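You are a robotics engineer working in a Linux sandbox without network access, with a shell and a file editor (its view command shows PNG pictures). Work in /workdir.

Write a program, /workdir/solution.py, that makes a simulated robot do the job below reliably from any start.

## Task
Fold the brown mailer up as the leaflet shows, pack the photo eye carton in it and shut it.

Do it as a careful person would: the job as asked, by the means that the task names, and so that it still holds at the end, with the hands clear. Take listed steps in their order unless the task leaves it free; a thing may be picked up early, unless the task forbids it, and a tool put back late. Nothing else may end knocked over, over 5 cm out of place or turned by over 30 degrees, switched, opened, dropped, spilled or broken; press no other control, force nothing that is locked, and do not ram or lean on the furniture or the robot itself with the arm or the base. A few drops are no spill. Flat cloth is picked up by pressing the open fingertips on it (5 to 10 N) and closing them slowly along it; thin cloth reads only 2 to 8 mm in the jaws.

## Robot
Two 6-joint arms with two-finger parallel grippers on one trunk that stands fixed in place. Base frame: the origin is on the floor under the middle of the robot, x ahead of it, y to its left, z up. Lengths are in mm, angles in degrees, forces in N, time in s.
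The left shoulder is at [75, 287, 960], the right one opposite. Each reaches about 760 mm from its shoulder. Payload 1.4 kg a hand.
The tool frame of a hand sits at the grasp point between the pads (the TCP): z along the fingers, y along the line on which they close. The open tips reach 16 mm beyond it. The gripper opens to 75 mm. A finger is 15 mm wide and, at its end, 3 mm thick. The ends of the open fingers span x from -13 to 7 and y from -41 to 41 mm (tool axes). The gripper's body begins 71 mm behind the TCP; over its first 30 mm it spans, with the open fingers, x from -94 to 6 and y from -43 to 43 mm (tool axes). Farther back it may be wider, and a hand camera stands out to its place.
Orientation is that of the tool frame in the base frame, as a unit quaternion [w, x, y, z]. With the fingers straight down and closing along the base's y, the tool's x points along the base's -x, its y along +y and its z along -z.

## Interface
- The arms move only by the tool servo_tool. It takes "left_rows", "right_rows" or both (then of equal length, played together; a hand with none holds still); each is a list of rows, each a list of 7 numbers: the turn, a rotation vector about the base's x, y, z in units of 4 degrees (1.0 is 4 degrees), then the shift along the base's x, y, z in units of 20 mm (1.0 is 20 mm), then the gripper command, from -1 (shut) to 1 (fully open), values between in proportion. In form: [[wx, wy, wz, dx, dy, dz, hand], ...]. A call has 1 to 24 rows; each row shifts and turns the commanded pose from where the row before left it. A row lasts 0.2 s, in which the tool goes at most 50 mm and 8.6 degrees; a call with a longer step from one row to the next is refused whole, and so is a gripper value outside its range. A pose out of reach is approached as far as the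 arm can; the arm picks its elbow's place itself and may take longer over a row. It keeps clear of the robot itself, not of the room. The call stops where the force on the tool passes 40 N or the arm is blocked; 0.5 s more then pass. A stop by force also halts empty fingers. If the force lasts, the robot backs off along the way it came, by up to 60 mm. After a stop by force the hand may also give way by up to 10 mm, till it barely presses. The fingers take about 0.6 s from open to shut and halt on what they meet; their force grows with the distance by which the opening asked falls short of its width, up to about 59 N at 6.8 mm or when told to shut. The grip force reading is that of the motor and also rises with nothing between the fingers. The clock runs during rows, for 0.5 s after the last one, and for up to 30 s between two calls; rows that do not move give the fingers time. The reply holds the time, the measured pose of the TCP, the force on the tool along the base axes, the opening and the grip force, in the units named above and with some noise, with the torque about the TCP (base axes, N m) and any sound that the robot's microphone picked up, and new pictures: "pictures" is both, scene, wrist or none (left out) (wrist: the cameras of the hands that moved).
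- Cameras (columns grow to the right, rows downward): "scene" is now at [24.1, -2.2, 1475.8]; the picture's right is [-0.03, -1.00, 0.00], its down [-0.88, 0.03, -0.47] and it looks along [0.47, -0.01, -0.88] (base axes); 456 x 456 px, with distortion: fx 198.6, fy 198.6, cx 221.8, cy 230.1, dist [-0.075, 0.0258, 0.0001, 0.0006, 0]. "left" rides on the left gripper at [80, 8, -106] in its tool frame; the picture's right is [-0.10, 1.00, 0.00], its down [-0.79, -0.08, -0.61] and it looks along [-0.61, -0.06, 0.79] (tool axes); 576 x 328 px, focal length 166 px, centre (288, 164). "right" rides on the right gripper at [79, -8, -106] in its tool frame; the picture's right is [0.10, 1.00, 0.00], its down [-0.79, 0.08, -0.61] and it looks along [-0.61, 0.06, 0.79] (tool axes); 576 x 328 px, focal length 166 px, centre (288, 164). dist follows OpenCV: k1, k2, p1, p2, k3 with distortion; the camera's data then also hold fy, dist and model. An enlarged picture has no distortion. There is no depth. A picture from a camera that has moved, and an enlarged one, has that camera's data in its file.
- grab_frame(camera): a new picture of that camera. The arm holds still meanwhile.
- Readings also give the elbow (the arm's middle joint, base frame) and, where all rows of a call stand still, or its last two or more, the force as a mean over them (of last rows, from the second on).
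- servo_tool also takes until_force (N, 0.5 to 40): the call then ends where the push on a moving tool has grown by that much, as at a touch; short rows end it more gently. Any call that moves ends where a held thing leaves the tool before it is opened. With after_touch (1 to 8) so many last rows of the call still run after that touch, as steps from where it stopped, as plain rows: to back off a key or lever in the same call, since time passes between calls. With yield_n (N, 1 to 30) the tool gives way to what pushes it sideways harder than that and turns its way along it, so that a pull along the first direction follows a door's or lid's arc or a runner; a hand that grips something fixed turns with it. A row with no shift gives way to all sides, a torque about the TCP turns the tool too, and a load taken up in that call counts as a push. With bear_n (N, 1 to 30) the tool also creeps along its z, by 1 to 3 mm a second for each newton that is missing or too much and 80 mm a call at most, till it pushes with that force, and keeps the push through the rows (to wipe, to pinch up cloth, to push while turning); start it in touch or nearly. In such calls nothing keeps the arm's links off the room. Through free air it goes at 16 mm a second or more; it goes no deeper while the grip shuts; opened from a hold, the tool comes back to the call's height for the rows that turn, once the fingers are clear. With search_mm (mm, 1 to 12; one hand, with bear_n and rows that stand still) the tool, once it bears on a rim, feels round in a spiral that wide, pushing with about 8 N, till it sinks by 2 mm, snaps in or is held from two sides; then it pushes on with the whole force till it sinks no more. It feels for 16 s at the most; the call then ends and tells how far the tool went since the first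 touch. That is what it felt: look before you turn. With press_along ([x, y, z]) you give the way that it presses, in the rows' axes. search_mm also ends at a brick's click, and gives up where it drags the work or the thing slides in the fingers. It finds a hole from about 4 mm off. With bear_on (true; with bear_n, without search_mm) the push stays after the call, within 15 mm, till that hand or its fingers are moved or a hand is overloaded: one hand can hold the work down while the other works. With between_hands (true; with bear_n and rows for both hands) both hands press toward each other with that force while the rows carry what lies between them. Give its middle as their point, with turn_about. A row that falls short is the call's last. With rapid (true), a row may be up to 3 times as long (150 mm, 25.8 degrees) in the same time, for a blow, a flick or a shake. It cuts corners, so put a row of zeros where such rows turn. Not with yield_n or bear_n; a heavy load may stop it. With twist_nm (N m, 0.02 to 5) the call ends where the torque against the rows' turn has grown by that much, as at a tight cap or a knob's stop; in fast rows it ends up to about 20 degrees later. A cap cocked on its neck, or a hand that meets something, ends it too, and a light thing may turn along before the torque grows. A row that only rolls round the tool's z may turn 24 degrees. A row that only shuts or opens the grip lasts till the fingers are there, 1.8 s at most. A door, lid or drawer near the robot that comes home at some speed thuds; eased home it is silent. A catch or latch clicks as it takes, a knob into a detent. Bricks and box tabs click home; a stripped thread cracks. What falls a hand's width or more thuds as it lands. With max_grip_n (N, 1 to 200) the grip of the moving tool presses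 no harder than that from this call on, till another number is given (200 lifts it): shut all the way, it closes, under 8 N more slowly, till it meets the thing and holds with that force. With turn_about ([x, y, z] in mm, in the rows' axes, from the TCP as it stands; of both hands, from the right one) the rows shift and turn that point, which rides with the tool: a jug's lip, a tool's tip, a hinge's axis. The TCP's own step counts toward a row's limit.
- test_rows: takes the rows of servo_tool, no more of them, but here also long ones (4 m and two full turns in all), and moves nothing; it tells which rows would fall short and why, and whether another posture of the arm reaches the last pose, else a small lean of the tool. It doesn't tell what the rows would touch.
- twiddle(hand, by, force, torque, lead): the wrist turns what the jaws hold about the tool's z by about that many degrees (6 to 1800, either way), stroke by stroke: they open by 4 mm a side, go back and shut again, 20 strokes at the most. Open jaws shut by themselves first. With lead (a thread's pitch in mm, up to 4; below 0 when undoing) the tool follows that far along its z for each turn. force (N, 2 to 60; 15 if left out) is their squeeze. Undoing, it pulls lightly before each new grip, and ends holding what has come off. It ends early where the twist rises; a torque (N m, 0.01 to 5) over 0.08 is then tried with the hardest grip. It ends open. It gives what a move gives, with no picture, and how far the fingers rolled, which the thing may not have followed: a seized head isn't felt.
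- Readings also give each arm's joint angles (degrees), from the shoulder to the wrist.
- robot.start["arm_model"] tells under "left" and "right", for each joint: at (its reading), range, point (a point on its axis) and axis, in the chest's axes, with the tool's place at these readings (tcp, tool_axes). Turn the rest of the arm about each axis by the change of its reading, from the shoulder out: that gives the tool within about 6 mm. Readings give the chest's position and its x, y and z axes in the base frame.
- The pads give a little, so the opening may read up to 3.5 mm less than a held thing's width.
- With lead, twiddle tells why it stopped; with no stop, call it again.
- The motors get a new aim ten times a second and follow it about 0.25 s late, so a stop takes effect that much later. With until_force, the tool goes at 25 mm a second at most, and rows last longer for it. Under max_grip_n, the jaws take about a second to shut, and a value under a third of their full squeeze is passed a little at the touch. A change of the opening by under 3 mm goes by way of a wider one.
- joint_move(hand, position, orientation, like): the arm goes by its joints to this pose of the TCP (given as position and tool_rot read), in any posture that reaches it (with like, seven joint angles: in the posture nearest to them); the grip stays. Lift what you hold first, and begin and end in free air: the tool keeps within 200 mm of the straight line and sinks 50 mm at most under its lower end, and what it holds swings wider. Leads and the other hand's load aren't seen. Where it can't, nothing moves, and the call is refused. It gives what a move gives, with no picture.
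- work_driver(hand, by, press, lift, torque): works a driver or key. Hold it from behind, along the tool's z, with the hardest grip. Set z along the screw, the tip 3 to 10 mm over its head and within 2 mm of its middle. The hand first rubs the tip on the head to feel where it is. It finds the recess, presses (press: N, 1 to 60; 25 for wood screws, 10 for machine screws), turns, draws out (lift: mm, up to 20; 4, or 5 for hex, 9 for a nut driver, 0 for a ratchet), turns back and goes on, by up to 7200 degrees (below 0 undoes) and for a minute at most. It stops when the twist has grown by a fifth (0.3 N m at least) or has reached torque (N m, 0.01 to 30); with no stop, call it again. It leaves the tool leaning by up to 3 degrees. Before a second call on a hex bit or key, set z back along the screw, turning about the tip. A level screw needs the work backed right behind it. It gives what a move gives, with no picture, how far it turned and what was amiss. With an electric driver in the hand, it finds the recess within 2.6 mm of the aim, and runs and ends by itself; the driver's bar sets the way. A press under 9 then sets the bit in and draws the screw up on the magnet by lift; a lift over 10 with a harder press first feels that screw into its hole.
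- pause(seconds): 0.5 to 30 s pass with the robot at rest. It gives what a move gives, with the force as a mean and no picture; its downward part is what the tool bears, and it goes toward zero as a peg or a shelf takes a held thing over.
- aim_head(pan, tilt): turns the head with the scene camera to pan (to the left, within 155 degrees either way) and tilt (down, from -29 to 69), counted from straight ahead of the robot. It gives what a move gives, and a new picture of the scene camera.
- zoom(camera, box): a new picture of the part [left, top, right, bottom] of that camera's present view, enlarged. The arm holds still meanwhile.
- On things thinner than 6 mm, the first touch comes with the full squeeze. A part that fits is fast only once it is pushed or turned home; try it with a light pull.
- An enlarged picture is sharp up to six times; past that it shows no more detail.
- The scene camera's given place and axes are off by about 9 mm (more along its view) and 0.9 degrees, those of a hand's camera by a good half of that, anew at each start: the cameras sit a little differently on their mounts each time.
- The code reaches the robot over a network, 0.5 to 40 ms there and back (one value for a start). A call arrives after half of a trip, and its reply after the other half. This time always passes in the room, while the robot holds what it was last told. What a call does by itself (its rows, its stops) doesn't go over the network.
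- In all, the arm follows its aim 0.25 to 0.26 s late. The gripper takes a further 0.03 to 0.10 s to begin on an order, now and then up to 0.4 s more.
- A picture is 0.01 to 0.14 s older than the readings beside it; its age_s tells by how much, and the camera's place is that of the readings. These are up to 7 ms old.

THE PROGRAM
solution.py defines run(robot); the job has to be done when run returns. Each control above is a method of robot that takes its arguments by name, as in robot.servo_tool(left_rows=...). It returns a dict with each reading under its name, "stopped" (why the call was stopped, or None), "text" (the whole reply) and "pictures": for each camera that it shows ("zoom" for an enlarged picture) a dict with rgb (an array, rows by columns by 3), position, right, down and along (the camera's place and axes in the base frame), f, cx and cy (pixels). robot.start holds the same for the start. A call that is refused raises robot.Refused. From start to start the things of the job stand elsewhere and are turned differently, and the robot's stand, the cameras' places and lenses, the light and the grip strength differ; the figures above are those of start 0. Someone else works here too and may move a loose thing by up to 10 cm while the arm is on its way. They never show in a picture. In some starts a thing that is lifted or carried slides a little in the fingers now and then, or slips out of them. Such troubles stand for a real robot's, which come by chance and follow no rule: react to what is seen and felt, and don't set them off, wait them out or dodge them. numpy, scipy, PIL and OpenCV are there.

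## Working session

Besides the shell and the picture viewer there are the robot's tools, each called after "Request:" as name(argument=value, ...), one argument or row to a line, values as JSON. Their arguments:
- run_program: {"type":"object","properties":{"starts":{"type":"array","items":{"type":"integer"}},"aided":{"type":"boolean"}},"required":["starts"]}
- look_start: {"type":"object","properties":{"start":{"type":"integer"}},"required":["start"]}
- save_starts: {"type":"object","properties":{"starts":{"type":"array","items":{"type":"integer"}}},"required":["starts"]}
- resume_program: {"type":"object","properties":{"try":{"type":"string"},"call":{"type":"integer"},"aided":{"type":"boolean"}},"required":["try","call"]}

Start 0 reads:
time: 0.0
left_position: [255.9, 90.4, 1012.3]
left_tool_rot: [0.0, 0.005, 1.0, -0.008]
left_ft_force: [-0.3, -0.8, 0.0]
left_torque: [0.01, -0.04, -0.04]
left_opening: 74.8
left_grasp_force: 0.1
left_joint angles: [40.9, 10.1, 0.0, 86.2, 83.1, 89.3, 40.3]
left_elbow: [111.5, 258.8, 1218.9]
right_position: [321.9, -525.7, 942.7]
right_tool_rot: [0.004, 0.005, 1.0, -0.005]
right_ft_force: [-1.0, -0.2, 0.4]
right_torque: [-0.02, 0.01, -0.01]
right_opening: 75.1
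right_grasp_force: 0.0
right_joint angles: [-36.4, 23.7, 0.0, 84.4, 71.3, 90.2, -35.9]
right_elbow: [161.3, -375.4, 1201.2]
chest position: [0.0, 0.1, 959.8]
chest axes: [[1.0, 0.0004, 0.0], [-0.0004, 1.0, 0.0], [0.0, 0.0, 1.0]]
head pan, tilt: [-1.8, 62.1]
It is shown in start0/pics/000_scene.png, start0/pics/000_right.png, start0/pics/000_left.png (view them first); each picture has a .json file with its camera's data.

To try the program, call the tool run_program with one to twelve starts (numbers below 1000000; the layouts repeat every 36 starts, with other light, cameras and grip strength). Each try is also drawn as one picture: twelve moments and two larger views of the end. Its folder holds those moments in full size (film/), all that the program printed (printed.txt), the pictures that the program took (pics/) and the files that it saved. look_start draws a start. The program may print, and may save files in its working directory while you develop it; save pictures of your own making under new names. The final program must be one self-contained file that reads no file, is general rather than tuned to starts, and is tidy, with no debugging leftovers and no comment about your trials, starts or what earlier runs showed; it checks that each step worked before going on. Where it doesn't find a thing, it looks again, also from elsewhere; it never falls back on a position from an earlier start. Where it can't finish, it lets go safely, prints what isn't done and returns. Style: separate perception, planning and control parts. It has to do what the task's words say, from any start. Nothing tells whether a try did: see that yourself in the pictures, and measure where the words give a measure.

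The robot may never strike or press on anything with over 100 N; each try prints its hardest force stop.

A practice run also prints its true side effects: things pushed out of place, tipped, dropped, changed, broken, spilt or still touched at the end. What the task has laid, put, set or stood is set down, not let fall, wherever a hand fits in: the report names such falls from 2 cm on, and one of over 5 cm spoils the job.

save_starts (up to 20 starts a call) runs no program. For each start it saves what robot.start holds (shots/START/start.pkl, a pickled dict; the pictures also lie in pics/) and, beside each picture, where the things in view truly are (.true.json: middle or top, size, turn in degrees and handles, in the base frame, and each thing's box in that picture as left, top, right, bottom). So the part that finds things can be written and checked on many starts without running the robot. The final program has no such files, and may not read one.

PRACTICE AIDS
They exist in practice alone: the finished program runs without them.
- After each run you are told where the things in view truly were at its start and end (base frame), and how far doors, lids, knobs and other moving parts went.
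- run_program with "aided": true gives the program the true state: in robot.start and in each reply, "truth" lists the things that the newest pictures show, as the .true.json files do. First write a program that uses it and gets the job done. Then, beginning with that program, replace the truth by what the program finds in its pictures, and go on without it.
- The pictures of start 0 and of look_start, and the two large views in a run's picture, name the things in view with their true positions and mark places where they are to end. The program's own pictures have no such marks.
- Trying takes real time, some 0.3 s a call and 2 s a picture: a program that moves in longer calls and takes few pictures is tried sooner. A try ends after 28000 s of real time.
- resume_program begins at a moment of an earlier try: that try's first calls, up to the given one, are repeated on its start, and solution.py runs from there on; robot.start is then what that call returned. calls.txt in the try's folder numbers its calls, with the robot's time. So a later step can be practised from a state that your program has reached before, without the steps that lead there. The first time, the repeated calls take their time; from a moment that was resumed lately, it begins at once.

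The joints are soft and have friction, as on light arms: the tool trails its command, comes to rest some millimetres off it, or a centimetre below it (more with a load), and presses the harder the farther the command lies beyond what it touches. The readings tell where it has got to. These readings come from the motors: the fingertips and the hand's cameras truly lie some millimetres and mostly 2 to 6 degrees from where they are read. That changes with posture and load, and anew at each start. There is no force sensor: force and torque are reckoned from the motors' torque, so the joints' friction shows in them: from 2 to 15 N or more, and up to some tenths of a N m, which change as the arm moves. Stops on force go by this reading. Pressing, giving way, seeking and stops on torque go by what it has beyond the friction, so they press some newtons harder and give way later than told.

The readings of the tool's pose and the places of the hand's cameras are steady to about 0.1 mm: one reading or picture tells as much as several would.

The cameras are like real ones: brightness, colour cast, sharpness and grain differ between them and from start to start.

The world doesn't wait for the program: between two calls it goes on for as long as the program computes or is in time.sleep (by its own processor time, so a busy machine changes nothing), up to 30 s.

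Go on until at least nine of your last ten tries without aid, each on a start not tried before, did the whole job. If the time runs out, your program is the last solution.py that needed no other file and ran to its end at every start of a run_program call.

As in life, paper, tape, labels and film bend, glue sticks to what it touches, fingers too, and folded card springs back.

```bash
cd /workdir; ls -laR . | head -60; cat start0/pics/*.json; nproc; free -g
```

```text
.:
total 16
drwxr-xr-x  4 agent agent 4096 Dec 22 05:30 .
drwxr-xr-x 22 root  root  4096 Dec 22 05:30 ..
drwxr-xr-x  2 agent agent 4096 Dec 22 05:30 pics
drwxr-xr-x  3 agent agent 4096 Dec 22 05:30 start0

./pics:
total 8
drwxr-xr-x 2 agent agent 4096 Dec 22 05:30 .
drwxr-xr-x 4 agent agent 4096 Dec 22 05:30 ..

./start0:
total 12
drwxr-xr-x 3 agent agent 4096 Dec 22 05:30 .
drwxr-xr-x 4 agent agent 4096 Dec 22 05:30 ..
drwxr-xr-x 2 agent agent 4096 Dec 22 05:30 pics

./start0/pics:
total 904
drwxr-xr-x 2 agent agent   4096 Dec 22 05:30 .
drwxr-xr-x 3 agent agent   4096 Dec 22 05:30 ..
-rw-r--r-- 1 agent agent    197 Jan  1  1970 000_left.json
-rw-r--r-- 1 agent agent 301575 Jan  1  1970 000_left.png
-rw-r--r-- 1 agent agent    196 Jan  1  1970 000_right.json
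-rw-r--r-- 1 agent agent 284158 Jan  1  1970 000_right.png
-rw-r--r-- 1 agent agent    272 Jan  1  1970 000_scene.json
-rw-r--r-- 1 agent agent 315374 Jan  1  1970 000_scene.png
{"position": [176.4, 101.4, 1118.2], "right": [0.1065, 0.9942, -0.0165], "down": [0.7861, -0.074, 0.6137], "along": [0.6089, -0.0784, -0.7893], "f": 166.5, "cx": 288.0, "cy": 164.0, "age_s": 0.032}{"position": [241.1, -531.1, 1047.4], "right": [-0.0884, 0.996, -0.0115], "down": [0.7828, 0.0766, 0.6175], "along": [0.616, 0.0456, -0.7864], "f": 166.5, "cx": 288.0, "cy": 164.0, "age_s": 0.025}{"position": [24.1, -2.2, 1475.8], "right": [-0.0317, -0.9995, 0.0], "down": [-0.8836, 0.0281, -0.4673], "along": [0.4671, -0.0148, -0.8841], "f": 198.6, "cx": 221.8, "cy": 230.1, "fy": 198.6, "dist": [-0.075, 0.0258, 0.0001, 0.0006, 0], "model": "radial", "age_s": 0.047}2
               total        used        free      shared  buff/cache   available
Mem:               3           0           3           0           0           3
Swap:              0           0           0
```

View /workdir/start0/pics/000_scene.png

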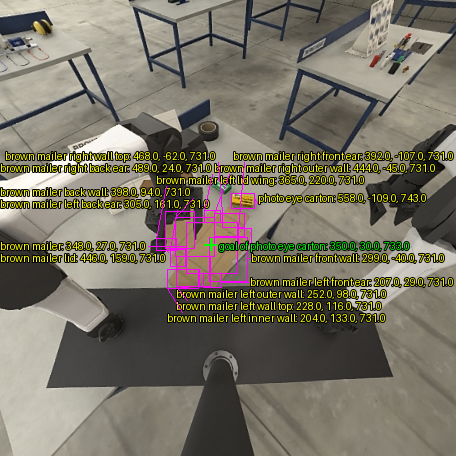

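View /workdir/start0/pics/000_right.png

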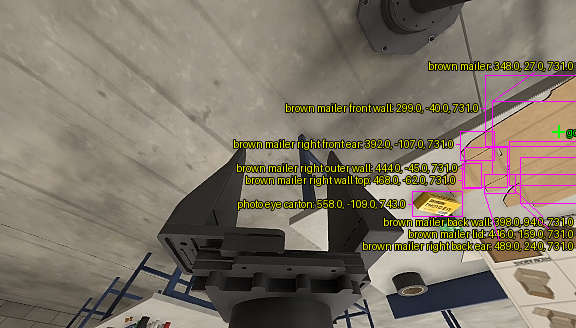

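View /workdir/start0/pics/000_left.png

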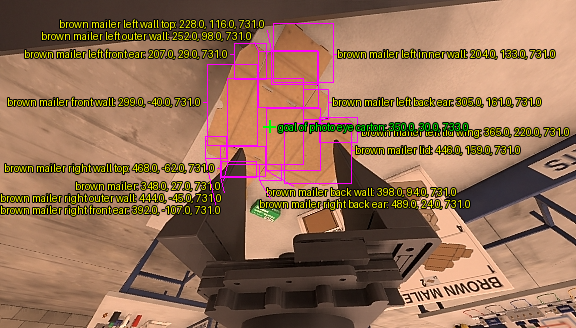

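Request:
save_starts(
  starts=[0,1,2,3,4,5,6,7,8,9,10,11,12,13,14,15,16,17],
)

```text
shots/0: start.pkl, pics/000_scene.true.json, pics/000_right.true.json, pics/000_left.true.json
shots/1: start.pkl, pics/000_scene.true.json, pics/000_right.true.json, pics/000_left.true.json
shots/2: start.pkl, pics/000_scene.true.json, pics/000_right.true.json, pics/000_left.true.json
shots/3: start.pkl, pics/000_scene.true.json, pics/000_right.true.json, pics/000_left.true.json
shots/4: start.pkl, pics/000_scene.true.json, pics/000_right.true.json, pics/000_left.true.json
shots/5: start.pkl, pics/000_scene.true.json, pics/000_right.true.json, pics/000_left.true.json
shots/6: start.pkl, pics/000_scene.true.json, pics/000_right.true.json, pics/000_left.true.json
shots/7: start.pkl, pics/000_scene.true.json, pics/000_right.true.json, pics/000_left.true.json
shots/8: start.pkl, pics/000_scene.true.json, pics/000_right.true.json, pics/000_left.true.json
shots/9: start.pkl, pics/000_scene.true.json, pics/000_right.true.json, pics/000_left.true.json
shots/10: start.pkl, pics/000_scene.true.json, pics/000_right.true.json, pics/000_left.true.json
shots/11: start.pkl, pics/000_scene.true.json, pics/000_right.true.json, pics/000_left.true.json
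shots/12: start.pkl, pics/000_scene.true.json, pics/000_right.true.json, pics/000_left.true.json
shots/13: start.pkl, pics/000_scene.true.json, pics/000_right.true.json, pics/000_left.true.json
shots/14: start.pkl, pics/000_scene.true.json, pics/000_right.true.json, pics/000_left.true.json
shots/15: start.pkl, pics/000_scene.true.json, pics/000_right.true.json, pics/000_left.true.json
shots/16: start.pkl, pics/000_scene.true.json, pics/000_right.true.json, pics/000_left.true.json
shots/17: start.pkl, pics/000_scene.true.json, pics/000_right.true.json, pics/000_left.true.json
```

Request:
look_start(
  start=1,
)

```text
time: 0.0
left_position: [294.6, 159.4, 998.2]
left_tool_rot: [0.004, 0.004, 1.0, 0.003]
left_ft_force: [-0.7, 0.6, -0.5]
left_torque: [0.01, -0.02, -0.01]
left_opening: 75.2
left_grasp_force: 0.0
left_joint angles: [27.1, 8.6, 0.0, 91.1, 79.9, 90.5, 26.5]
left_elbow: [112.5, 274.0, 1220.8]
right_position: [344.2, -497.2, 942.1]
right_tool_rot: [0.001, 0.006, 1.0, -0.007]
right_ft_force: [-0.2, 0.2, 0.3]
right_torque: [-0.03, -0.02, 0.0]
right_opening: 75.1
right_grasp_force: 0.0
right_joint angles: [-30.8, 24.5, 0.0, 83.3, 71.7, 90.7, -30.1]
right_elbow: [171.9, -366.5, 1200.3]
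chest position: [0.1, 0.1, 960.1]
chest axes: [[1.0, 0.0004, 0.0], [-0.0004, 1.0, 0.0], [0.0, 0.0, 1.0]]
head pan, tilt: [1.8, 66.6]
pictures: runs/002_start1/pics/000_scene.png, runs/002_start1/pics/000_right.png, runs/002_start1/pics/000_left.png
```

```bash
cd /workdir; ls -R shots/0; cat shots/0/pics/000_scene.true.json; echo; python3 -c "
import pickle
s=pickle.load(open('shots/0/start.pkl','rb'))
for k,v in s.items():
    if k=='pictures':
        for c,p in v.items(): print(c,{a:(b if a!='rgb' else b.shape) for a,b in p.items()})
    else: print(k,':',v)
"; python3 --version; pip list 2>/dev/null
```

```text
shots/0:
pics
start.pkl

shots/0/pics:
000_left.json
000_left.png
000_left.true.json
000_right.json
000_right.png
000_right.true.json
000_scene.json
000_scene.png
000_scene.true.json
{"time_s": 0.0, "things": [{"name": "brown mailer", "centre": [348.0, 27.0, 731.0], "size": [186.0, 113.0, 3.0], "yaw": -37.0, "tilt": 0, "foot_top_z": [730.0, 733.0], "box": [186, 222, 237, 273]}, {"name": "photo eye carton", "centre": [558.0, -109.0, 743.0], "size": [95.0, 48.0, 26.0], "yaw": 79.0, "tilt": 0, "foot_top_z": [730.0, 756.0], "box": [231, 193, 254, 208]}, {"name": "brown mailer inside", "top": [350.0, 30.0, 733.0], "size": [142.0, 86.0], "yaw": -37.0}, {"name": "brown mailer left outer wall", "centre": [252.0, 98.0, 731.0], "moves": "turns", "axis": [0.6, 0.8, 0.0], "pivot": [273.0, 82.0, 731.0], "now": -0.0, "shut_open": [90.0, 0.0], "box": [176, 256, 210, 286]}, {"name": "brown mailer left wall top", "centre": [228.0, 116.0, 731.0], "moves": "turns", "axis": [0.6, 0.8, 0.0], "pivot": [231.0, 114.0, 731.0], "now": 0.0, "shut_open": [90.0, 0.0], "box": [176, 269, 199, 286]}, {"name": "brown mailer left inner wall", "centre": [204.0, 133.0, 731.0], "handles": [[189.0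, 144.0, 731.0]], "moves": "turns", "axis": [0.6, 0.8, 0.0], "pivot": [225.0, 118.0, 731.0], "now": 0.0, "shut_open": [90.0, 0.0], "box": [167, 269, 198, 288]}, {"name": "brown mailer left back ear", "centre": [305.0, 161.0, 731.0], "handles": [[286.0, 169.0, 731.0]], "moves": "turns", "axis": [0.6, 0.8, 0.0], "pivot": [326.0, 148.0, 731.0], "now": 0.0, "shut_open": [90.0, 0.0], "box": [170, 249, 185, 266]}, {"name": "brown mailer left front ear", "centre": [207.0, 29.0, 731.0], "handles": [[194.0, 44.0, 731.0]], "moves": "turns", "axis": [0.6, 0.8, 0.0], "pivot": [226.0, 13.0, 731.0], "now": -0.0, "shut_open": [90.0, 0.0], "box": [203, 273, 221, 287]}, {"name": "brown mailer back wall", "centre": [398.0, 94.0, 731.0], "moves": "turns", "axis": [0.8, -0.6, 0.0], "pivot": [382.0, 72.0, 731.0], "now": -0.0, "shut_open": [90.0, 0.0], "box": [175, 217, 214, 256]}, {"name": "brown mailer front wall", "centre": [299.0, -40.0, 731.0], "moves": "turns", "axis": [-0.8, 0.6, 0.0], "pivot": [314.0, -19.0, 731.0], "now": 0.0, "shut_open": [90.0, 0.0], "box": [209, 237, 247, 281]}, {"name": "brown mailer left lid wing", "centre": [365.0, 220.0, 731.0], "handles": [[359.0, 240.0, 731.0]], "moves": "turns", "axis": [0.6, 0.8, 0.0], "pivot": [379.0, 206.0, 731.0], "now": 0.0, "shut_open": [90.0, 0.0], "box": [156, 238, 176, 250]}, {"name": "brown mailer lid", "centre": [446.0, 159.0, 731.0], "moves": "turns", "axis": [0.8, -0.6, 0.0], "pivot": [413.0, 115.0, 731.0], "now": -0.0, "shut_open": [90.0, 0.0], "box": [165, 211, 194, 248]}, {"name": "brown mailer right outer wall", "centre": [444.0, -45.0, 731.0], "moves": "turns", "axis": [-0.6, -0.8, 0.0], "pivot": [423.0, -29.0, 731.0], "now": -0.0, "shut_open": [90.0, 0.0], "box": [214, 213, 244, 236]}, {"name": "brown mailer right back ear",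 "centre": [489.0, 24.0, 731.0], "handles": [[502.0, 9.0, 731.0]], "moves": "turns", "axis": [-0.6, -0.8, 0.0], "pivot": [470.0, 41.0, 731.0], "now": 0.0, "shut_open": [90.0, 0.0], "box": [204, 210, 220, 222]}, {"name": "brown mailer right front ear", "centre": [392.0, -107.0, 731.0], "handles": [[410.0, -116.0, 731.0]], "moves": "turns", "axis": [-0.6, -0.8, 0.0], "pivot": [370.0, -94.0, 731.0], "now": -0.0, "shut_open": [90.0, 0.0], "box": [238, 228, 251, 243]}, {"name": "brown mailer right wall top", "centre": [468.0, -62.0, 731.0], "moves": "turns", "axis": [-0.6, -0.8, 0.0], "pivot": [466.0, -60.0, 731.0], "now": 0.0, "shut_open": [90.0, 0.0], "box": [222, 213, 244, 227]}]}
stopped : None
text : time: 0.0
left_position: [255.9, 90.4, 1012.3]
left_tool_rot: [0.0, 0.005, 1.0, -0.008]
left_ft_force: [-0.3, -0.8, 0.0]
left_torque: [0.01, -0.04, -0.04]
left_opening: 74.8
left_grasp_force: 0.1
left_joint angles: [40.9, 10.1, 0.0, 86.2, 83.1, 89.3, 40.3]
left_elbow: [111.5, 258.8, 1218.9]
right_position: [321.9, -525.7, 942.7]
right_tool_rot: [0.004, 0.005, 1.0, -0.005]
right_ft_force: [-1.0, -0.2, 0.4]
right_torque: [-0.02, 0.01, -0.01]
right_opening: 75.1
right_grasp_force: 0.0
right_joint angles: [-36.4, 23.7, 0.0, 84.4, 71.3, 90.2, -35.9]
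right_elbow: [161.3, -375.4, 1201.2]
chest position: [0.0, 0.1, 959.8]
chest axes: [[1.0, 0.0004, 0.0], [-0.0004, 1.0, 0.0], [0.0, 0.0, 1.0]]
head pan, tilt: [-1.8, 62.1]
time : 0.0
left_position : [255.9, 90.4, 1012.3]
left_tool_rot : [0.0, 0.005, 1.0, -0.008]
left_ft_force : [-0.3, -0.8, 0.0]
left_torque : [0.01, -0.04, -0.04]
left_opening : 74.8
left_grasp_force : 0.1
left_joint angles : [40.9, 10.1, 0.0, 86.2, 83.1, 89.3, 40.3]
left_elbow : [111.5, 258.8, 1218.9]
right_position : [321.9, -525.7, 942.7]
right_tool_rot : [0.004, 0.005, 1.0, -0.005]
right_ft_force : [-1.0, -0.2, 0.4]
right_torque : [-0.02, 0.01, -0.01]
right_opening : 75.1
right_grasp_force : 0.0
right_joint angles : [-36.4, 23.7, 0.0, 84.4, 71.3, 90.2, -35.9]
right_elbow : [161.3, -375.4, 1201.2]
chest position : [0.0, 0.1, 959.8]
chest axes : [[1.0, 0.0004, 0.0], [-0.0004, 1.0, 0.0], [0.0, 0.0, 1.0]]
head pan, tilt : [-1.8, 62.1]
scene {'position': array([  24.1,   -2.2, 1475.8]), 'right': array([-0.0317, -0.9995,  0.    ]), 'down': array([-0.8836,  0.0281, -0.4673]), 'along': array([ 0.4671, -0.0148, -0.8841]), 'f': 198.6, 'cx': 221.8, 'cy': 230.1, 'fy': 198.6, 'dist': array([-0.075 ,  0.0258,  0.0001,  0.0006,  0.    ]), 'model': 'radial', 'age_s': 0.047, 'rgb': (456, 456, 3)}
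right {'position': array([ 241.1, -531.1, 1047.4]), 'right': array([-0.0884,  0.996 , -0.0115]), 'down': array([0.7828, 0.0766, 0.6175]), 'along': array([ 0.616 ,  0.0456, -0.7864]), 'f': 166.5, 'cx': 288.0, 'cy': 164.0, 'age_s': 0.025, 'rgb': (328, 576, 3)}
left {'position': array([ 176.4,  101.4, 1118.2]), 'right': array([ 0.1065,  0.9942, -0.0165]), 'down': array([ 0.7861, -0.074 ,  0.6137]), 'along': array([ 0.6089, -0.0784, -0.7893]), 'f': 166.5, 'cx': 288.0, 'cy': 164.0, 'age_s': 0.032, 'rgb': (328, 576, 3)}
arm_model : {'left': {'at': [40.86, 10.1, 0.0, 86.19, 83.1, 89.32, 40.28], 'range': [[-148.0, 173.0], [-88.0, 118.0], [0.0, 0.0], [2.0, 175.0], [-88.0, 88.0], [2.0, 178.0], [-118.0, 118.0]], 'point': [[60.0, 300.0, -40.9], [75.1, 286.9, 0.0], [75.1, 286.9, 0.0], [110.1, 256.6, 259.9], [299.3, 93.0, 292.7], [329.8, 66.7, 219.1], [299.9, 91.9, 183.4]], 'axis': [[0.0, 0.0, -1.0], [0.6542, 0.7564, 0.0], [0.0, 0.0, 0.0], [0.6542, 0.7564, 0.0], [0.6542, 0.7564, 0.0], [0.7563, -0.6541, 0.0104], [-0.0002, 0.0158, 0.9999]], 'slides': [False, False, False, False, False, False, False], 'tcp': [255.9, 90.3, 52.4], 'tool_axes': [[-0.9999, 0.0102, -0.0003], [0.0102, 0.9998, -0.0158], [0.0002, -0.0158, -0.9999]]}, 'right': {'at': [-36.45, 23.65, 0.0, 84.36, 71.28, 90.17, -35.87], 'range': [[-148.0, 173.0], [-88.0, 118.0], [0.0, 0.0], [2.0, 175.0], [-88.0, 88.0], [2.0, 178.0], [-118.0, 118.0]], 'point': [[60.0, -300.0, -40.9], [76.1, -311.9, 0.0], [76.1, -311.9, 0.0], [161.3, -374.8, 241.8], [363.6, -524.2, 223.1], [396.1, -548.2, 149.6], [364.6, -525.1, 113.8]], 'axis': [[0.0, 0.0, 1.0], [0.5941, 0.8044, 0.0], [0.0, 0.0, 0.0], [0.5941, 0.8044, 0.0], [0.5941, 0.8044, 0.0], [-0.8043, 0.594, -0.0123], [0.0081, -0.0097, -0.9999]], 'slides': [False, False, False, False, False, False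, False], 'tcp': [321.7, -526.0, -17.5], 'tool_axes': [[-0.9999, 0.0101, -0.0082], [0.0101, 0.9999, -0.0097], [0.0081, -0.0097, -0.9999]]}}
Python 3.13.15
```

View /workdir/runs/002_start1/pics/000_scene.png

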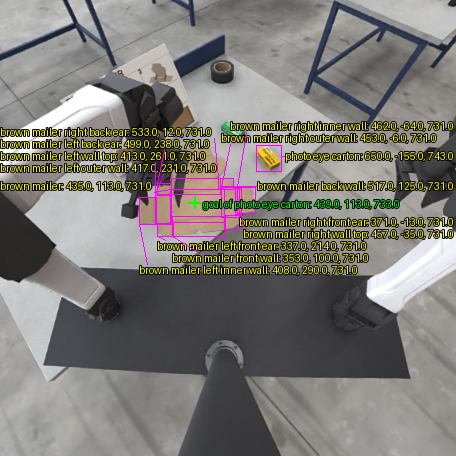

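```bash
cd /workdir; mkdir -p tools v; cat > tools/mont.py <<'E'
import sys,cv2,numpy as np
def mont(files,out,cols,scale=1.0,labels=None):
    ims=[cv2.imread(f) if isinstance(f,str) else f for f in files]
    ims=[cv2.resize(i,None,fx=scale,fy=scale,interpolation=cv2.INTER_CUBIC if scale>1 else cv2.INTER_AREA) for i in ims]
    h=max(i.shape[0] for i in ims);w=max(i.shape[1] for i in ims)
    rows=(len(ims)+cols-1)//cols
    M=np.zeros((rows*h,cols*w,3),np.uint8)
    for k,i in enumerate(ims):
        i=i.copy()
        l=labels[k] if labels else (files[k][-28:] if isinstance(files[k],str) else str(k))
        cv2.putText(i,l,(3,12),0,0.4,(0,255,255),1)
        M[k//cols*h:k//cols*h+i.shape[0],k%cols*w:k%cols*w+i.shape[1]]=i
    cv2.imwrite(out,M)
if __name__=='__main__':
    mont(sys.argv[4:],sys.argv[1],int(sys.argv[2]),float(sys.argv[3]))
E
python3 tools/mont.py v/a.png 4 1 shots/{0,1,2,3,4,5,6,7,8,9,10,11}/pics/000_scene.png
python3 tools/mont.py v/b.png 1 2.5 shots/{0,1}/pics/000_left.png
python3 - <<'E'
import json,glob
for s in range(18):
    d={}
    for c in ['scene','left','right']:
        for t in json.load(open(f'shots/{s}/pics/000_{c}.true.json'))['things']: d[t['name']]=t
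    m=d.get('brown mailer');c=d.get('photo eye carton')
    print(s,m['centre'],m['size'],m['yaw'],'|',c and (c['centre'],c['size'],c['yaw']), d['brown mailer inside']['size'],[k for k in d if not k.startswith('brown mailer') and k!='photo eye carton'])
E
```

```text
0 [348.0, 27.0, 731.0] [186.0, 113.0, 3.0] -37.0 | ([558.0, -109.0, 743.0], [95.0, 48.0, 26.0], 79.0) [142.0, 86.0] []
1 [435.0, 113.0, 731.0] [186.0, 113.0, 3.0] -81.0 | ([650.0, -155.0, 743.0], [95.0, 48.0, 26.0], 32.0) [142.0, 86.0] []
2 [330.0, 95.0, 731.0] [186.0, 113.0, 3.0] -31.0 | ([527.0, -189.0, 743.0], [95.0, 48.0, 26.0], -68.0) [142.0, 86.0] []
3 [381.0, -27.0, 731.0] [186.0, 113.0, 3.0] -36.0 | ([602.0, -206.0, 743.0], [95.0, 48.0, 26.0], 87.0) [142.0, 86.0] ['leaflet']
4 [377.0, 166.0, 731.0] [186.0, 113.0, 3.0] -13.0 | ([664.0, -98.0, 743.0], [95.0, 48.0, 26.0], 39.0) [142.0, 86.0] []
5 [405.0, 133.0, 731.0] [186.0, 113.0, 3.0] -58.0 | ([579.0, -113.0, 743.0], [95.0, 48.0, 26.0], -149.0) [142.0, 86.0] []
6 [499.0, 119.0, 731.0] [186.0, 113.0, 3.0] 18.0 | ([634.0, -73.0, 743.0], [95.0, 48.0, 26.0], -117.0) [142.0, 86.0] []
7 [396.0, 133.0, 731.0] [186.0, 113.0, 3.0] -56.0 | ([572.0, -61.0, 743.0], [95.0, 48.0, 26.0], 79.0) [142.0, 86.0] []
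8 [393.0, -56.0, 731.0] [186.0, 113.0, 3.0] -69.0 | ([570.0, -178.0, 743.0], [95.0, 48.0, 26.0], -173.0) [142.0, 86.0] []
9 [263.0, 36.0, 731.0] [186.0, 113.0, 3.0] -35.0 | ([553.0, -154.0, 743.0], [95.0, 48.0, 26.0], -144.0) [142.0, 86.0] []
10 [376.0, 81.0, 731.0] [186.0, 113.0, 3.0] 15.0 | ([524.0, -151.0, 743.0], [95.0, 48.0, 26.0], -152.0) [142.0, 86.0] []
11 [360.0, -55.0, 731.0] [186.0, 113.0, 3.0] -55.0 | ([531.0, -270.0, 743.0], [95.0, 48.0, 26.0], 168.0) [142.0, 86.0] []
12 [262.0, 99.0, 731.0] [186.0, 113.0, 3.0] -25.0 | ([529.0, -119.0, 743.0], [95.0, 48.0, 26.0], -109.0) [142.0, 86.0] []
13 [393.0, 168.0, 731.0] [186.0, 113.0, 3.0] -80.0 | ([558.0, -59.0, 743.0], [95.0, 48.0, 26.0], -128.0) [142.0, 86.0] []
14 [382.0, 86.0, 731.0] [186.0, 113.0, 3.0] -81.0 | ([549.0, -175.0, 743.0], [95.0, 48.0, 26.0], 117.0) [142.0, 86.0] []
15 [346.0, 192.0, 731.0] [186.0, 113.0, 3.0] -65.0 | ([676.0, -92.0, 743.0], [95.0, 48.0, 26.0], -143.0) [142.0, 86.0] []
16 [370.0, 98.0, 731.0] [186.0, 113.0, 3.0] -34.0 | ([521.0, -144.0, 743.0], [95.0, 48.0, 26.0], 138.0) [142.0, 86.0] []
17 [414.0, 113.0, 731.0] [186.0, 113.0, 3.0] -25.0 | ([643.0, -137.0, 743.0], [95.0, 48.0, 26.0], 58.0) [142.0, 86.0] []
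```

View /workdir/v/a.png

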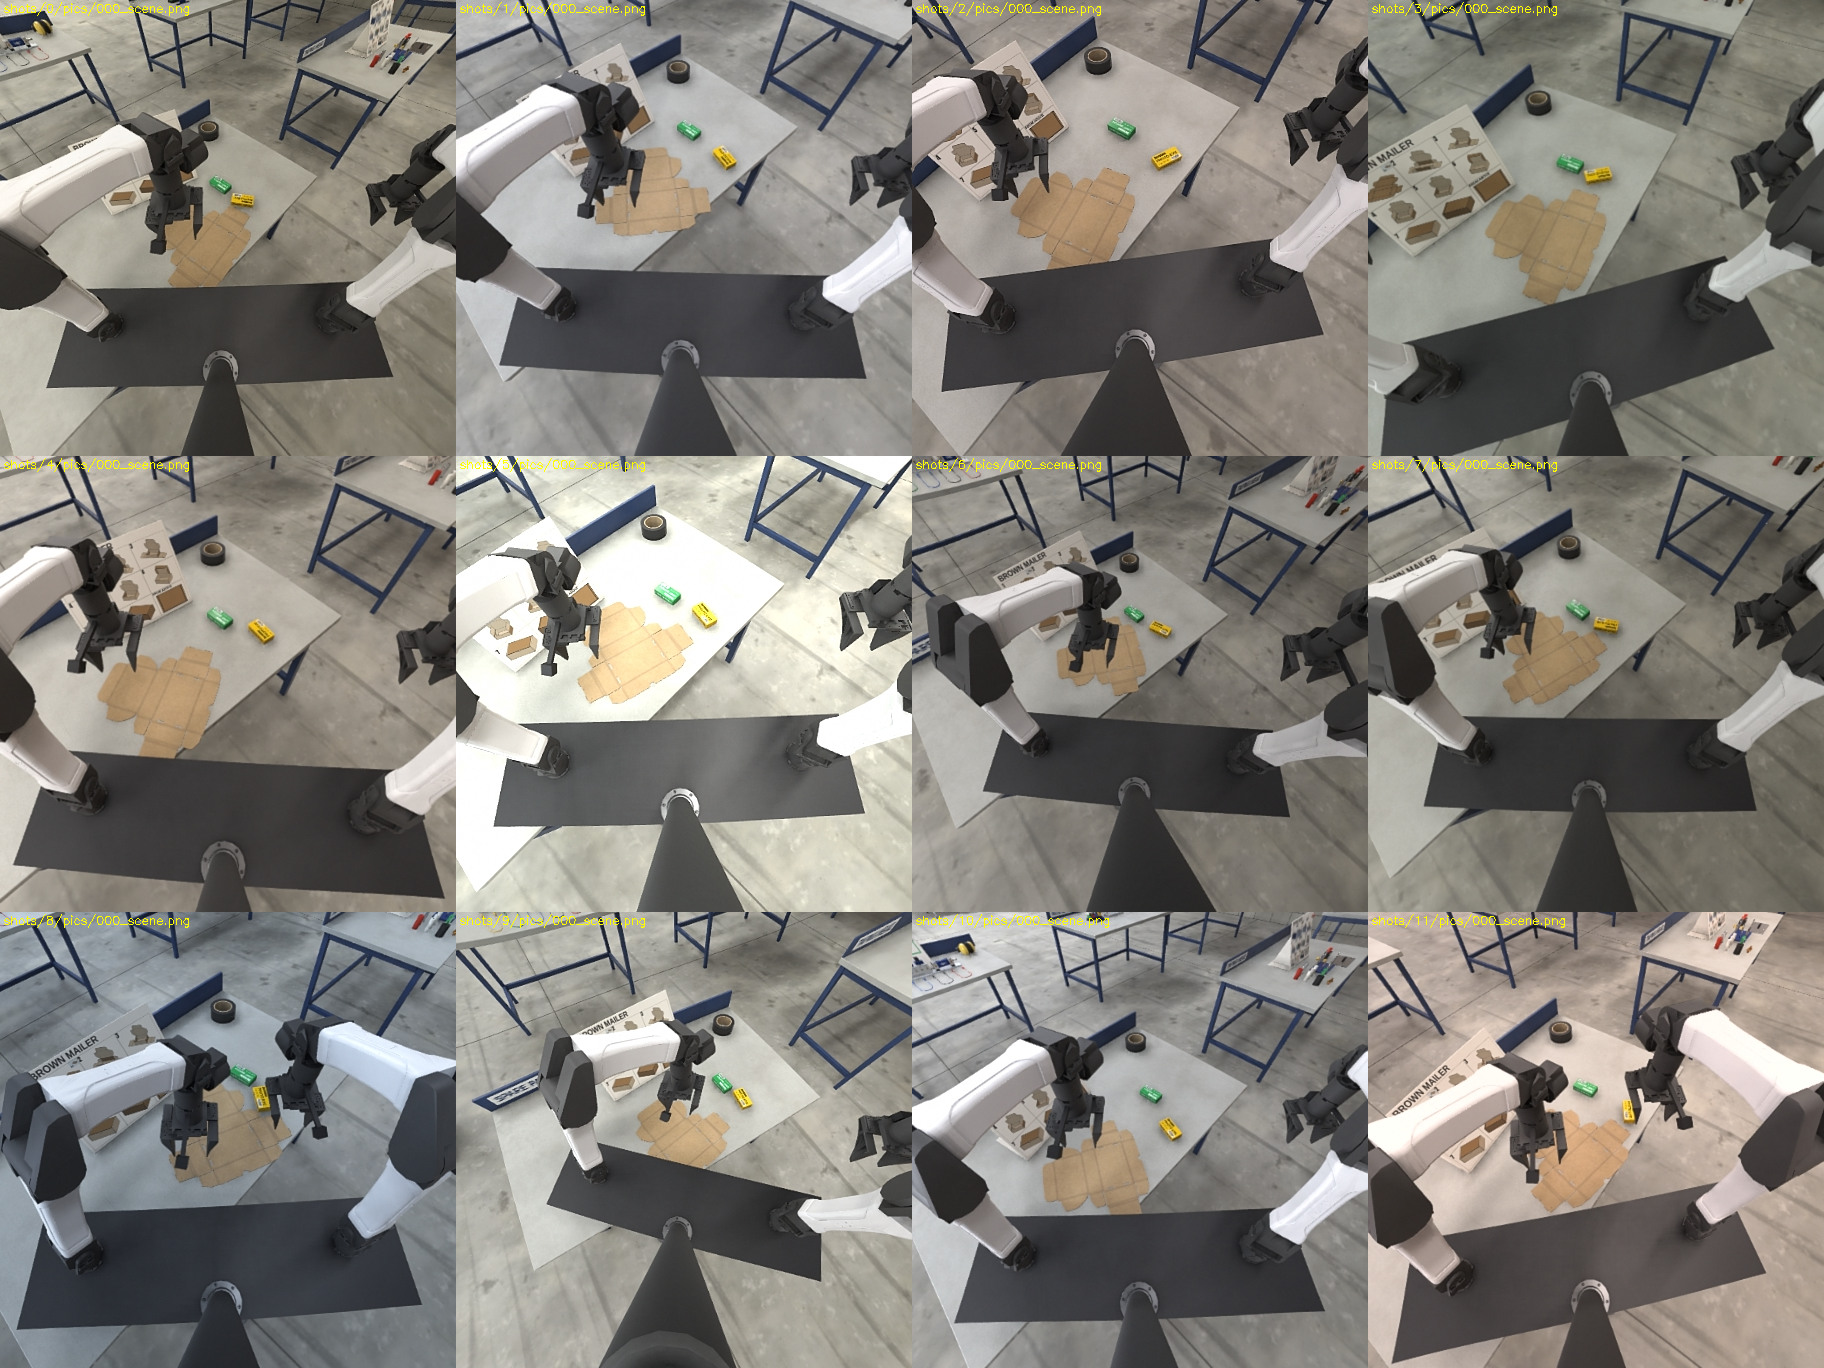

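View /workdir/v/b.png

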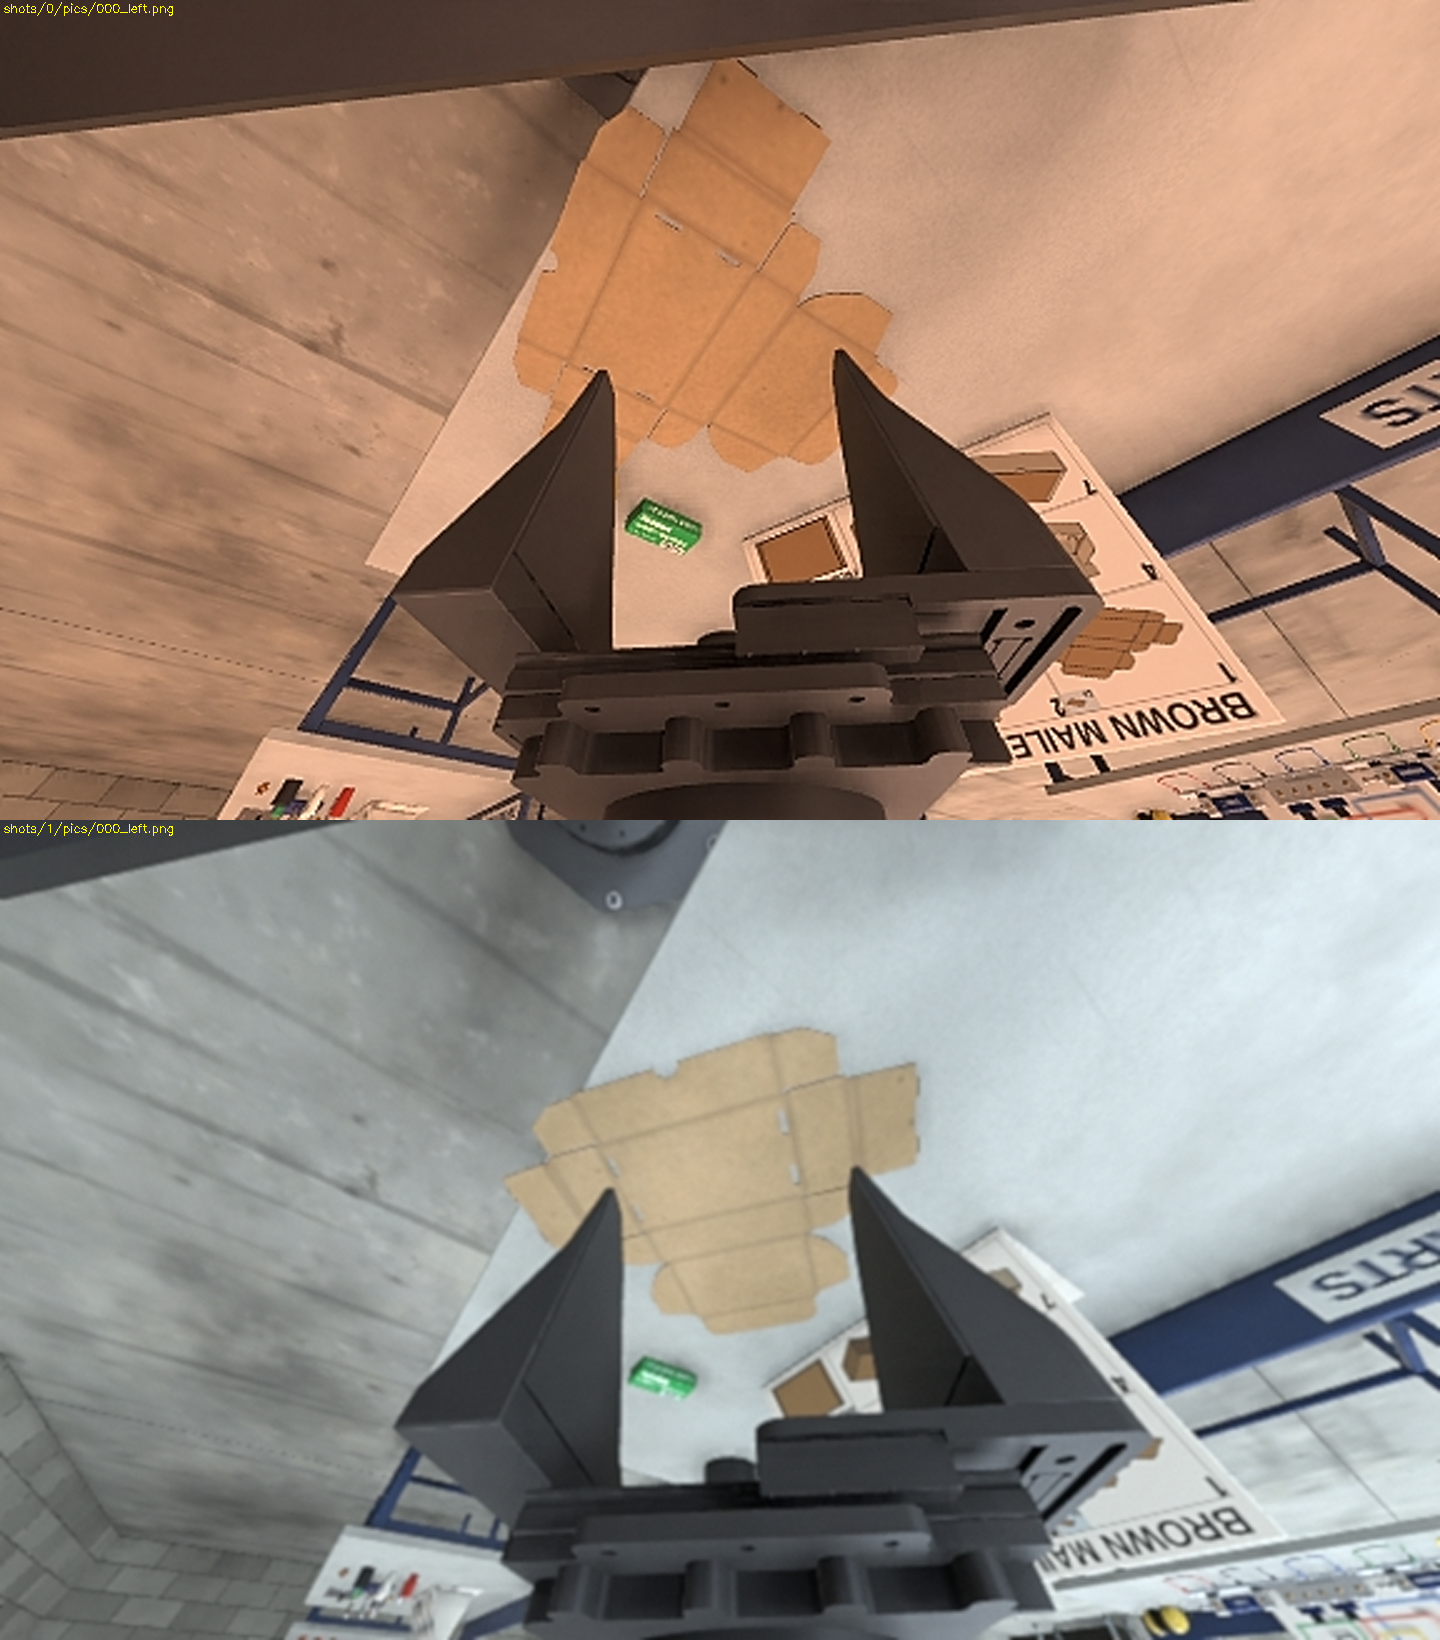

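```bash
cd /workdir; cat > solution.py <<'E'
import numpy as np, json
def run(robot):
    s=robot.start
    print(s.keys())
    rows=[[0,0,0,0.2,1.5,0.2,1]]*10
    r=robot.servo_tool(left_rows=rows,pictures='scene')
    print(r['text'])
    print(json.dumps(r.get('truth')))
    T={t['name']:t for t in (r['truth'] if isinstance(r['truth'],list) else r['truth']['things'])}
    for k in T: print(T[k])
    r=robot.aim_head(pan=30,tilt=45)
    print(r['text'])
    T={t['name']:t for t in (r['truth'] if isinstance(r['truth'],list) else r['truth']['things'])}
    b=T['leaflet']['box']; print(T['leaflet'])
    r=robot.zoom(camera='scene',box=b)
    print(r['text'], {k:v for k,v in r['pictures']['zoom'].items() if k!='rgb'}, r['pictures']['zoom']['rgb'].shape)
    w=(b[2]-b[0]);h=(b[3]-b[1])
    for i in range(2):
        for j in range(2):
            robot.zoom(camera='scene',box=[int(b[0]+i*w*0.42),int(b[1]+j*h*0.42),int(b[0]+i*w*0.42+w*0.58),int(b[1]+j*h*0.42+h*0.58)])
    r=robot.aim_head(pan=0,tilt=62)
    T={t['name']:t for t in (r['truth'] if isinstance(r['truth'],list) else r['truth']['things'])}
    b=T['brown mailer']['box'];cx=(b[0]+b[2])//2;cy=(b[1]+b[3])//2
    robot.zoom(camera='scene',box=[cx-80,cy-80,cx+70,cy+70])
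    b=T['photo eye carton']['box'];cx=(b[0]+b[2])//2;cy=(b[1]+b[3])//2
    robot.zoom(camera='scene',box=[cx-45,cy-45,cx+30,cy+30])
E
```

```text
(no output)
```

Request:
run_program(
  starts=[3],
  aided=true,
)

```text
start 3: the program crashed; ended at 3 s after 2 calls; force stops 0; side effects: none; picture: runs/003_start3/film.png
truly, at the start (base frame, mm): brown mailer middle [381.0, -27.0, 731.0], turned -36.0 degrees; photo eye carton middle [602.0, -206.0, 743.0], turned 87.0 degrees; brown mailer inside top [383.0, -24.0, 733.0], turned -36.0 degrees; leaflet middle [637.0, 324.0, 863.0], turned -62.0 degrees; brown mailer left lid wing middle [396.0, 166.0, 731.0], turned to 0.0 degrees (shut 90.0, open 0.0); brown mailer tuck flap middle [523.0, 169.0, 731.0], turned to -0.0 degrees (shut 90.0, open 0.0); brown mailer left back ear middle [336.0, 106.0, 731.0], turned to 0.0 degrees (shut 90.0, open 0.0); brown mailer lid middle [477.0, 106.0, 731.0], turned to -0.0 degrees (shut 90.0, open 0.0)
truly, at the end (base frame, mm): brown mailer middle [381.0, -27.0, 731.0], turned -36.0 degrees; photo eye carton middle [602.0, -206.0, 743.0], turned 87.0 degrees; brown mailer inside top [383.0, -24.0, 733.0], turned -36.0 degrees; leaflet middle [637.0, 324.0, 863.0], turned -62.0 degrees
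truly, parts that move: brown mailer left lid wing turns from 90 (shut) to 0 (open) degrees: 0 at the start, 0 to 0 on the way, 0 at the end; brown mailer tuck flap turns from 90 (shut) to 0 (open) degrees: -0 at the start, -0 to -0 on the way, -0 at the end; brown mailer left back ear turns from 90 (shut) to 0 (open) degrees: 0 at the start, 0 to 0 on the way, 0 at the end; brown mailer lid turns from 90 (shut) to 0 (open) degrees: -0 at the start, -0 to -0 on the way, -0 at the end
: [-0.04, 0.0, 0.0]
right_opening: 74.9
right_grasp_force: 0.0
right_joint angles: [-41.2, 4.2, 0.0, 98.3, 77.2, 90.2, -40.6]
right_elbow: [89.8, -325.2, 1223.5]
left joints allow a turn about the tool's z of: [80.0, 0.0]
chest position: [-0.1, -0.0, 959.9]
chest axes: [[1.0, 0.0, 0.0], [0.0, 1.0, 0.0], [0.0, 0.0, 1.0]]
head pan, tilt: [-14.6, 62.5]
[{"name": "brown mailer", "centre": [381.0, -27.0, 731.0], "size": [186.0, 113.0, 3.0], "yaw": -36.0, "tilt": 0, "foot_top_z": [730.0, 733.0]}, {"name": "photo eye carton", "centre": [602.0, -206.0, 743.0], "size": [95.0, 48.0, 26.0], "yaw": 87.0, "tilt": 0, "foot_top_z": [730.0, 756.0]}, {"name": "brown mailer inside", "top": [383.0, -24.0, 733.0], "size": [142.0, 86.0], "yaw": -36.0}, {"name": "leaflet", "centre": [637.0, 324.0, 863.0], "size": [420.0, 193.0, 265.0], "yaw": -62.0, "tilt": 0, "foot_top_z": [730.0, 995.0]}]
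{'name': 'brown mailer', 'centre': [381.0, -27.0, 731.0], 'size': [186.0, 113.0, 3.0], 'yaw': -36.0, 'tilt': 0, 'foot_top_z': [730.0, 733.0]}
{'name': 'photo eye carton', 'centre': [602.0, -206.0, 743.0], 'size': [95.0, 48.0, 26.0], 'yaw': 87.0, 'tilt': 0, 'foot_top_z': [730.0, 756.0]}
{'name': 'brown mailer inside', 'top': [383.0, -24.0, 733.0], 'size': [142.0, 86.0], 'yaw': -36.0}
{'name': 'leaflet', 'centre': [637.0, 324.0, 863.0], 'size': [420.0, 193.0, 265.0], 'yaw': -62.0, 'tilt': 0, 'foot_top_z': [730.0, 995.0]}
time: 3.1
left_position: [371.3, 596.4, 960.1]
left_tool_rot: [0.008, -0.008, 1.0, 0.018]
left_ft_force: [-6.6, -4.5, -4.2]
left_torque: [0.04, -0.05, 0.05]
left_opening: 75.0
left_grasp_force: 0.0
left_joint angles: [-39.6, 45.6, 0.0, 45.3, 87.1, 90.9, -38.7]
left_elbow: [218.7, 432.8, 1144.7]
right_position: [236.1, -493.0, 988.3]
right_tool_rot: [0.0, 0.004, 1.0, -0.003]
right_ft_force: [-0.5, 0.3, 0.3]
right_torque: [0.02, 0.01, 0.01]
right_opening: 74.9
right_grasp_force: 0.1
right_joint angles: [-41.2, 4.2, 0.0, 98.3, 77.2, 90.2, -40.6]
right_elbow: [89.8, -325.2, 1223.5]
chest position: [-0.1, -0.0, 959.9]
chest axes: [[1.0, 0.0, 0.0], [0.0, 1.0, 0.0], [0.0, 0.0, 1.0]]
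head pan, tilt: [30.0, 45.1]
Traceback (most recent call last):
  File "solution.py", line 14, in run
    b=T['leaflet']['box']; print(T['leaflet'])
      ~~~~~~~~~~~~^^^^^^^
KeyError: 'box'
```

```bash
cd /workdir; cat > solution.py <<'E'
import numpy as np, json
def proj(p,P):
    d=np.array(P)-p['position']; z=d@p['along']
    return p['cx']+p['f']*(d@p['right'])/z, p['cy']+p['f']*(d@p['down'])/z
def run(robot):
    s=robot.start
    rows=[[0,0,0,-0.2,1.7,0.2,1]]*10
    r=robot.servo_tool(left_rows=rows,pictures='none')
    r=robot.aim_head(pan=28,tilt=42)
    u,v=proj(r['pictures']['scene'],[637,324,863])
    b=[u-62,v-55,u+62,v+55]
    r=robot.zoom(camera='scene',box=[int(x) for x in b])
    print(r['text'], {k:v for k,v in r['pictures']['zoom'].items() if k!='rgb'}, r['pictures']['zoom']['rgb'].shape)
    for i in range(2):
        for j in range(2):
            robot.zoom(camera='scene',box=[int(u-62+i*54),int(v-55+j*40),int(u-62+i*54+70),int(v-55+j*40+70)])
    r=robot.aim_head(pan=0,tilt=62)
    p=r['pictures']['scene']
    u,v=proj(p,[400,0,730])
    r=robot.zoom(camera='scene',box=[int(u-70),int(v-70),int(u+70),int(v+70)])
    print(r['text']); print(json.dumps(r.get('truth')))
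    u,v=proj(p,[630,-160,743])
    robot.zoom(camera='scene',box=[int(u-36),int(v-36),int(u+36),int(v+36)])
E
```

```text
(no output)
```

Request:
run_program(
  starts=[3],
  aided=true,
)

```text
start 3: the program ran to its end; ended at 5 s after 10 calls; force stops 0; side effects: none; picture: runs/004_start3/film.png
truly, at the start (base frame, mm): brown mailer middle [381.0, -27.0, 731.0], turned -36.0 degrees; photo eye carton middle [602.0, -206.0, 743.0], turned 87.0 degrees; brown mailer inside top [383.0, -24.0, 733.0], turned -36.0 degrees; leaflet middle [637.0, 324.0, 863.0], turned -62.0 degrees; brown mailer left lid wing middle [396.0, 166.0, 731.0], turned to 0.0 degrees (shut 90.0, open 0.0); brown mailer tuck flap middle [523.0, 169.0, 731.0], turned to -0.0 degrees (shut 90.0, open 0.0); brown mailer left back ear middle [336.0, 106.0, 731.0], turned to 0.0 degrees (shut 90.0, open 0.0); brown mailer lid middle [477.0, 106.0, 731.0], turned to -0.0 degrees (shut 90.0, open 0.0)
truly, at the end (base frame, mm): brown mailer middle [381.0, -27.0, 731.0], turned -36.0 degrees; photo eye carton middle [602.0, -206.0, 743.0], turned 87.0 degrees; brown mailer inside top [383.0, -24.0, 733.0], turned -36.0 degrees
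truly, parts that move: brown mailer left lid wing turns from 90 (shut) to 0 (open) degrees: 0 at the start, 0 to 0 on the way, 0 at the end; brown mailer tuck flap turns from 90 (shut) to 0 (open) degrees: -0 at the start, -0 to -0 on the way, -0 at the end; brown mailer left back ear turns from 90 (shut) to 0 (open) degrees: 0 at the start, 0 to 0 on the way, 0 at the end; brown mailer lid turns from 90 (shut) to 0 (open) degrees: -0 at the start, -0 to -0 on the way, -0 at the end
3.65 times; it has an f, cx and cy of its own {'position': array([  36.2,   43.7, 1504.7]), 'right': array([ 0.4687, -0.8833,  0.    ]), 'down': array([-0.5915, -0.3139, -0.7427]), 'along': array([ 0.6561,  0.3481, -0.6696]), 'f': 925.7, 'cx': 193.9, 'cy': 194.9, 'age_s': 0.023} (456, 456, 3)
3.22 times; it has an f, cx and cy of its own
[{"name": "brown mailer", "centre": [381.0, -27.0, 731.0], "size": [186.0, 113.0, 3.0], "yaw": -36.0, "tilt": 0, "foot_top_z": [730.0, 733.0]}, {"name": "photo eye carton", "centre": [602.0, -206.0, 743.0], "size": [95.0, 48.0, 26.0], "yaw": 87.0, "tilt": 0, "foot_top_z": [730.0, 756.0]}, {"name": "brown mailer inside", "top": [383.0, -24.0, 733.0], "size": [142.0, 86.0], "yaw": -36.0}]
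```

```bash
cd /workdir; ls -R runs/004_start3; cat runs/004_start3/calls.txt; F=$(ls runs/004_start3/pics/*zoom*.png); set -- $F; python3 tools/mont.py v/a.png 2 1.7 $2 $4 $3 $5;  python3 tools/mont.py v/b.png 2 2 $1 $6 $7
```

```text
runs/004_start3:
calls.txt
film
film.png
pics
printed.txt
solution.py

runs/004_start3/film:
00_0s.png
01_0s.png
02_3s.png
03_3s.png
04_3s.png
05_3s.png
06_5s.png
07_5s.png
08_5s.png
09_5s.png
10_5s.png
11_5s.png

runs/004_start3/pics:
000_left.json
000_left.png
000_right.json
000_right.png
000_scene.json
000_scene.png
002_scene.json
002_scene.png
003_zoom.json
003_zoom.png
004_zoom.json
004_zoom.png
005_zoom.json
005_zoom.png
006_zoom.json
006_zoom.png
007_zoom.json
007_zoom.png
008_scene.json
008_scene.png
009_zoom.json
009_zoom.png
010_zoom.json
010_zoom.png
1 1.5 s servo_tool
2 3.1 s aim_head
3 3.1 s zoom
4 3.1 s zoom
5 3.2 s zoom
6 3.2 s zoom
7 3.2 s zoom
8 4.6 s aim_head
9 4.6 s zoom
10 4.7 s zoom
```

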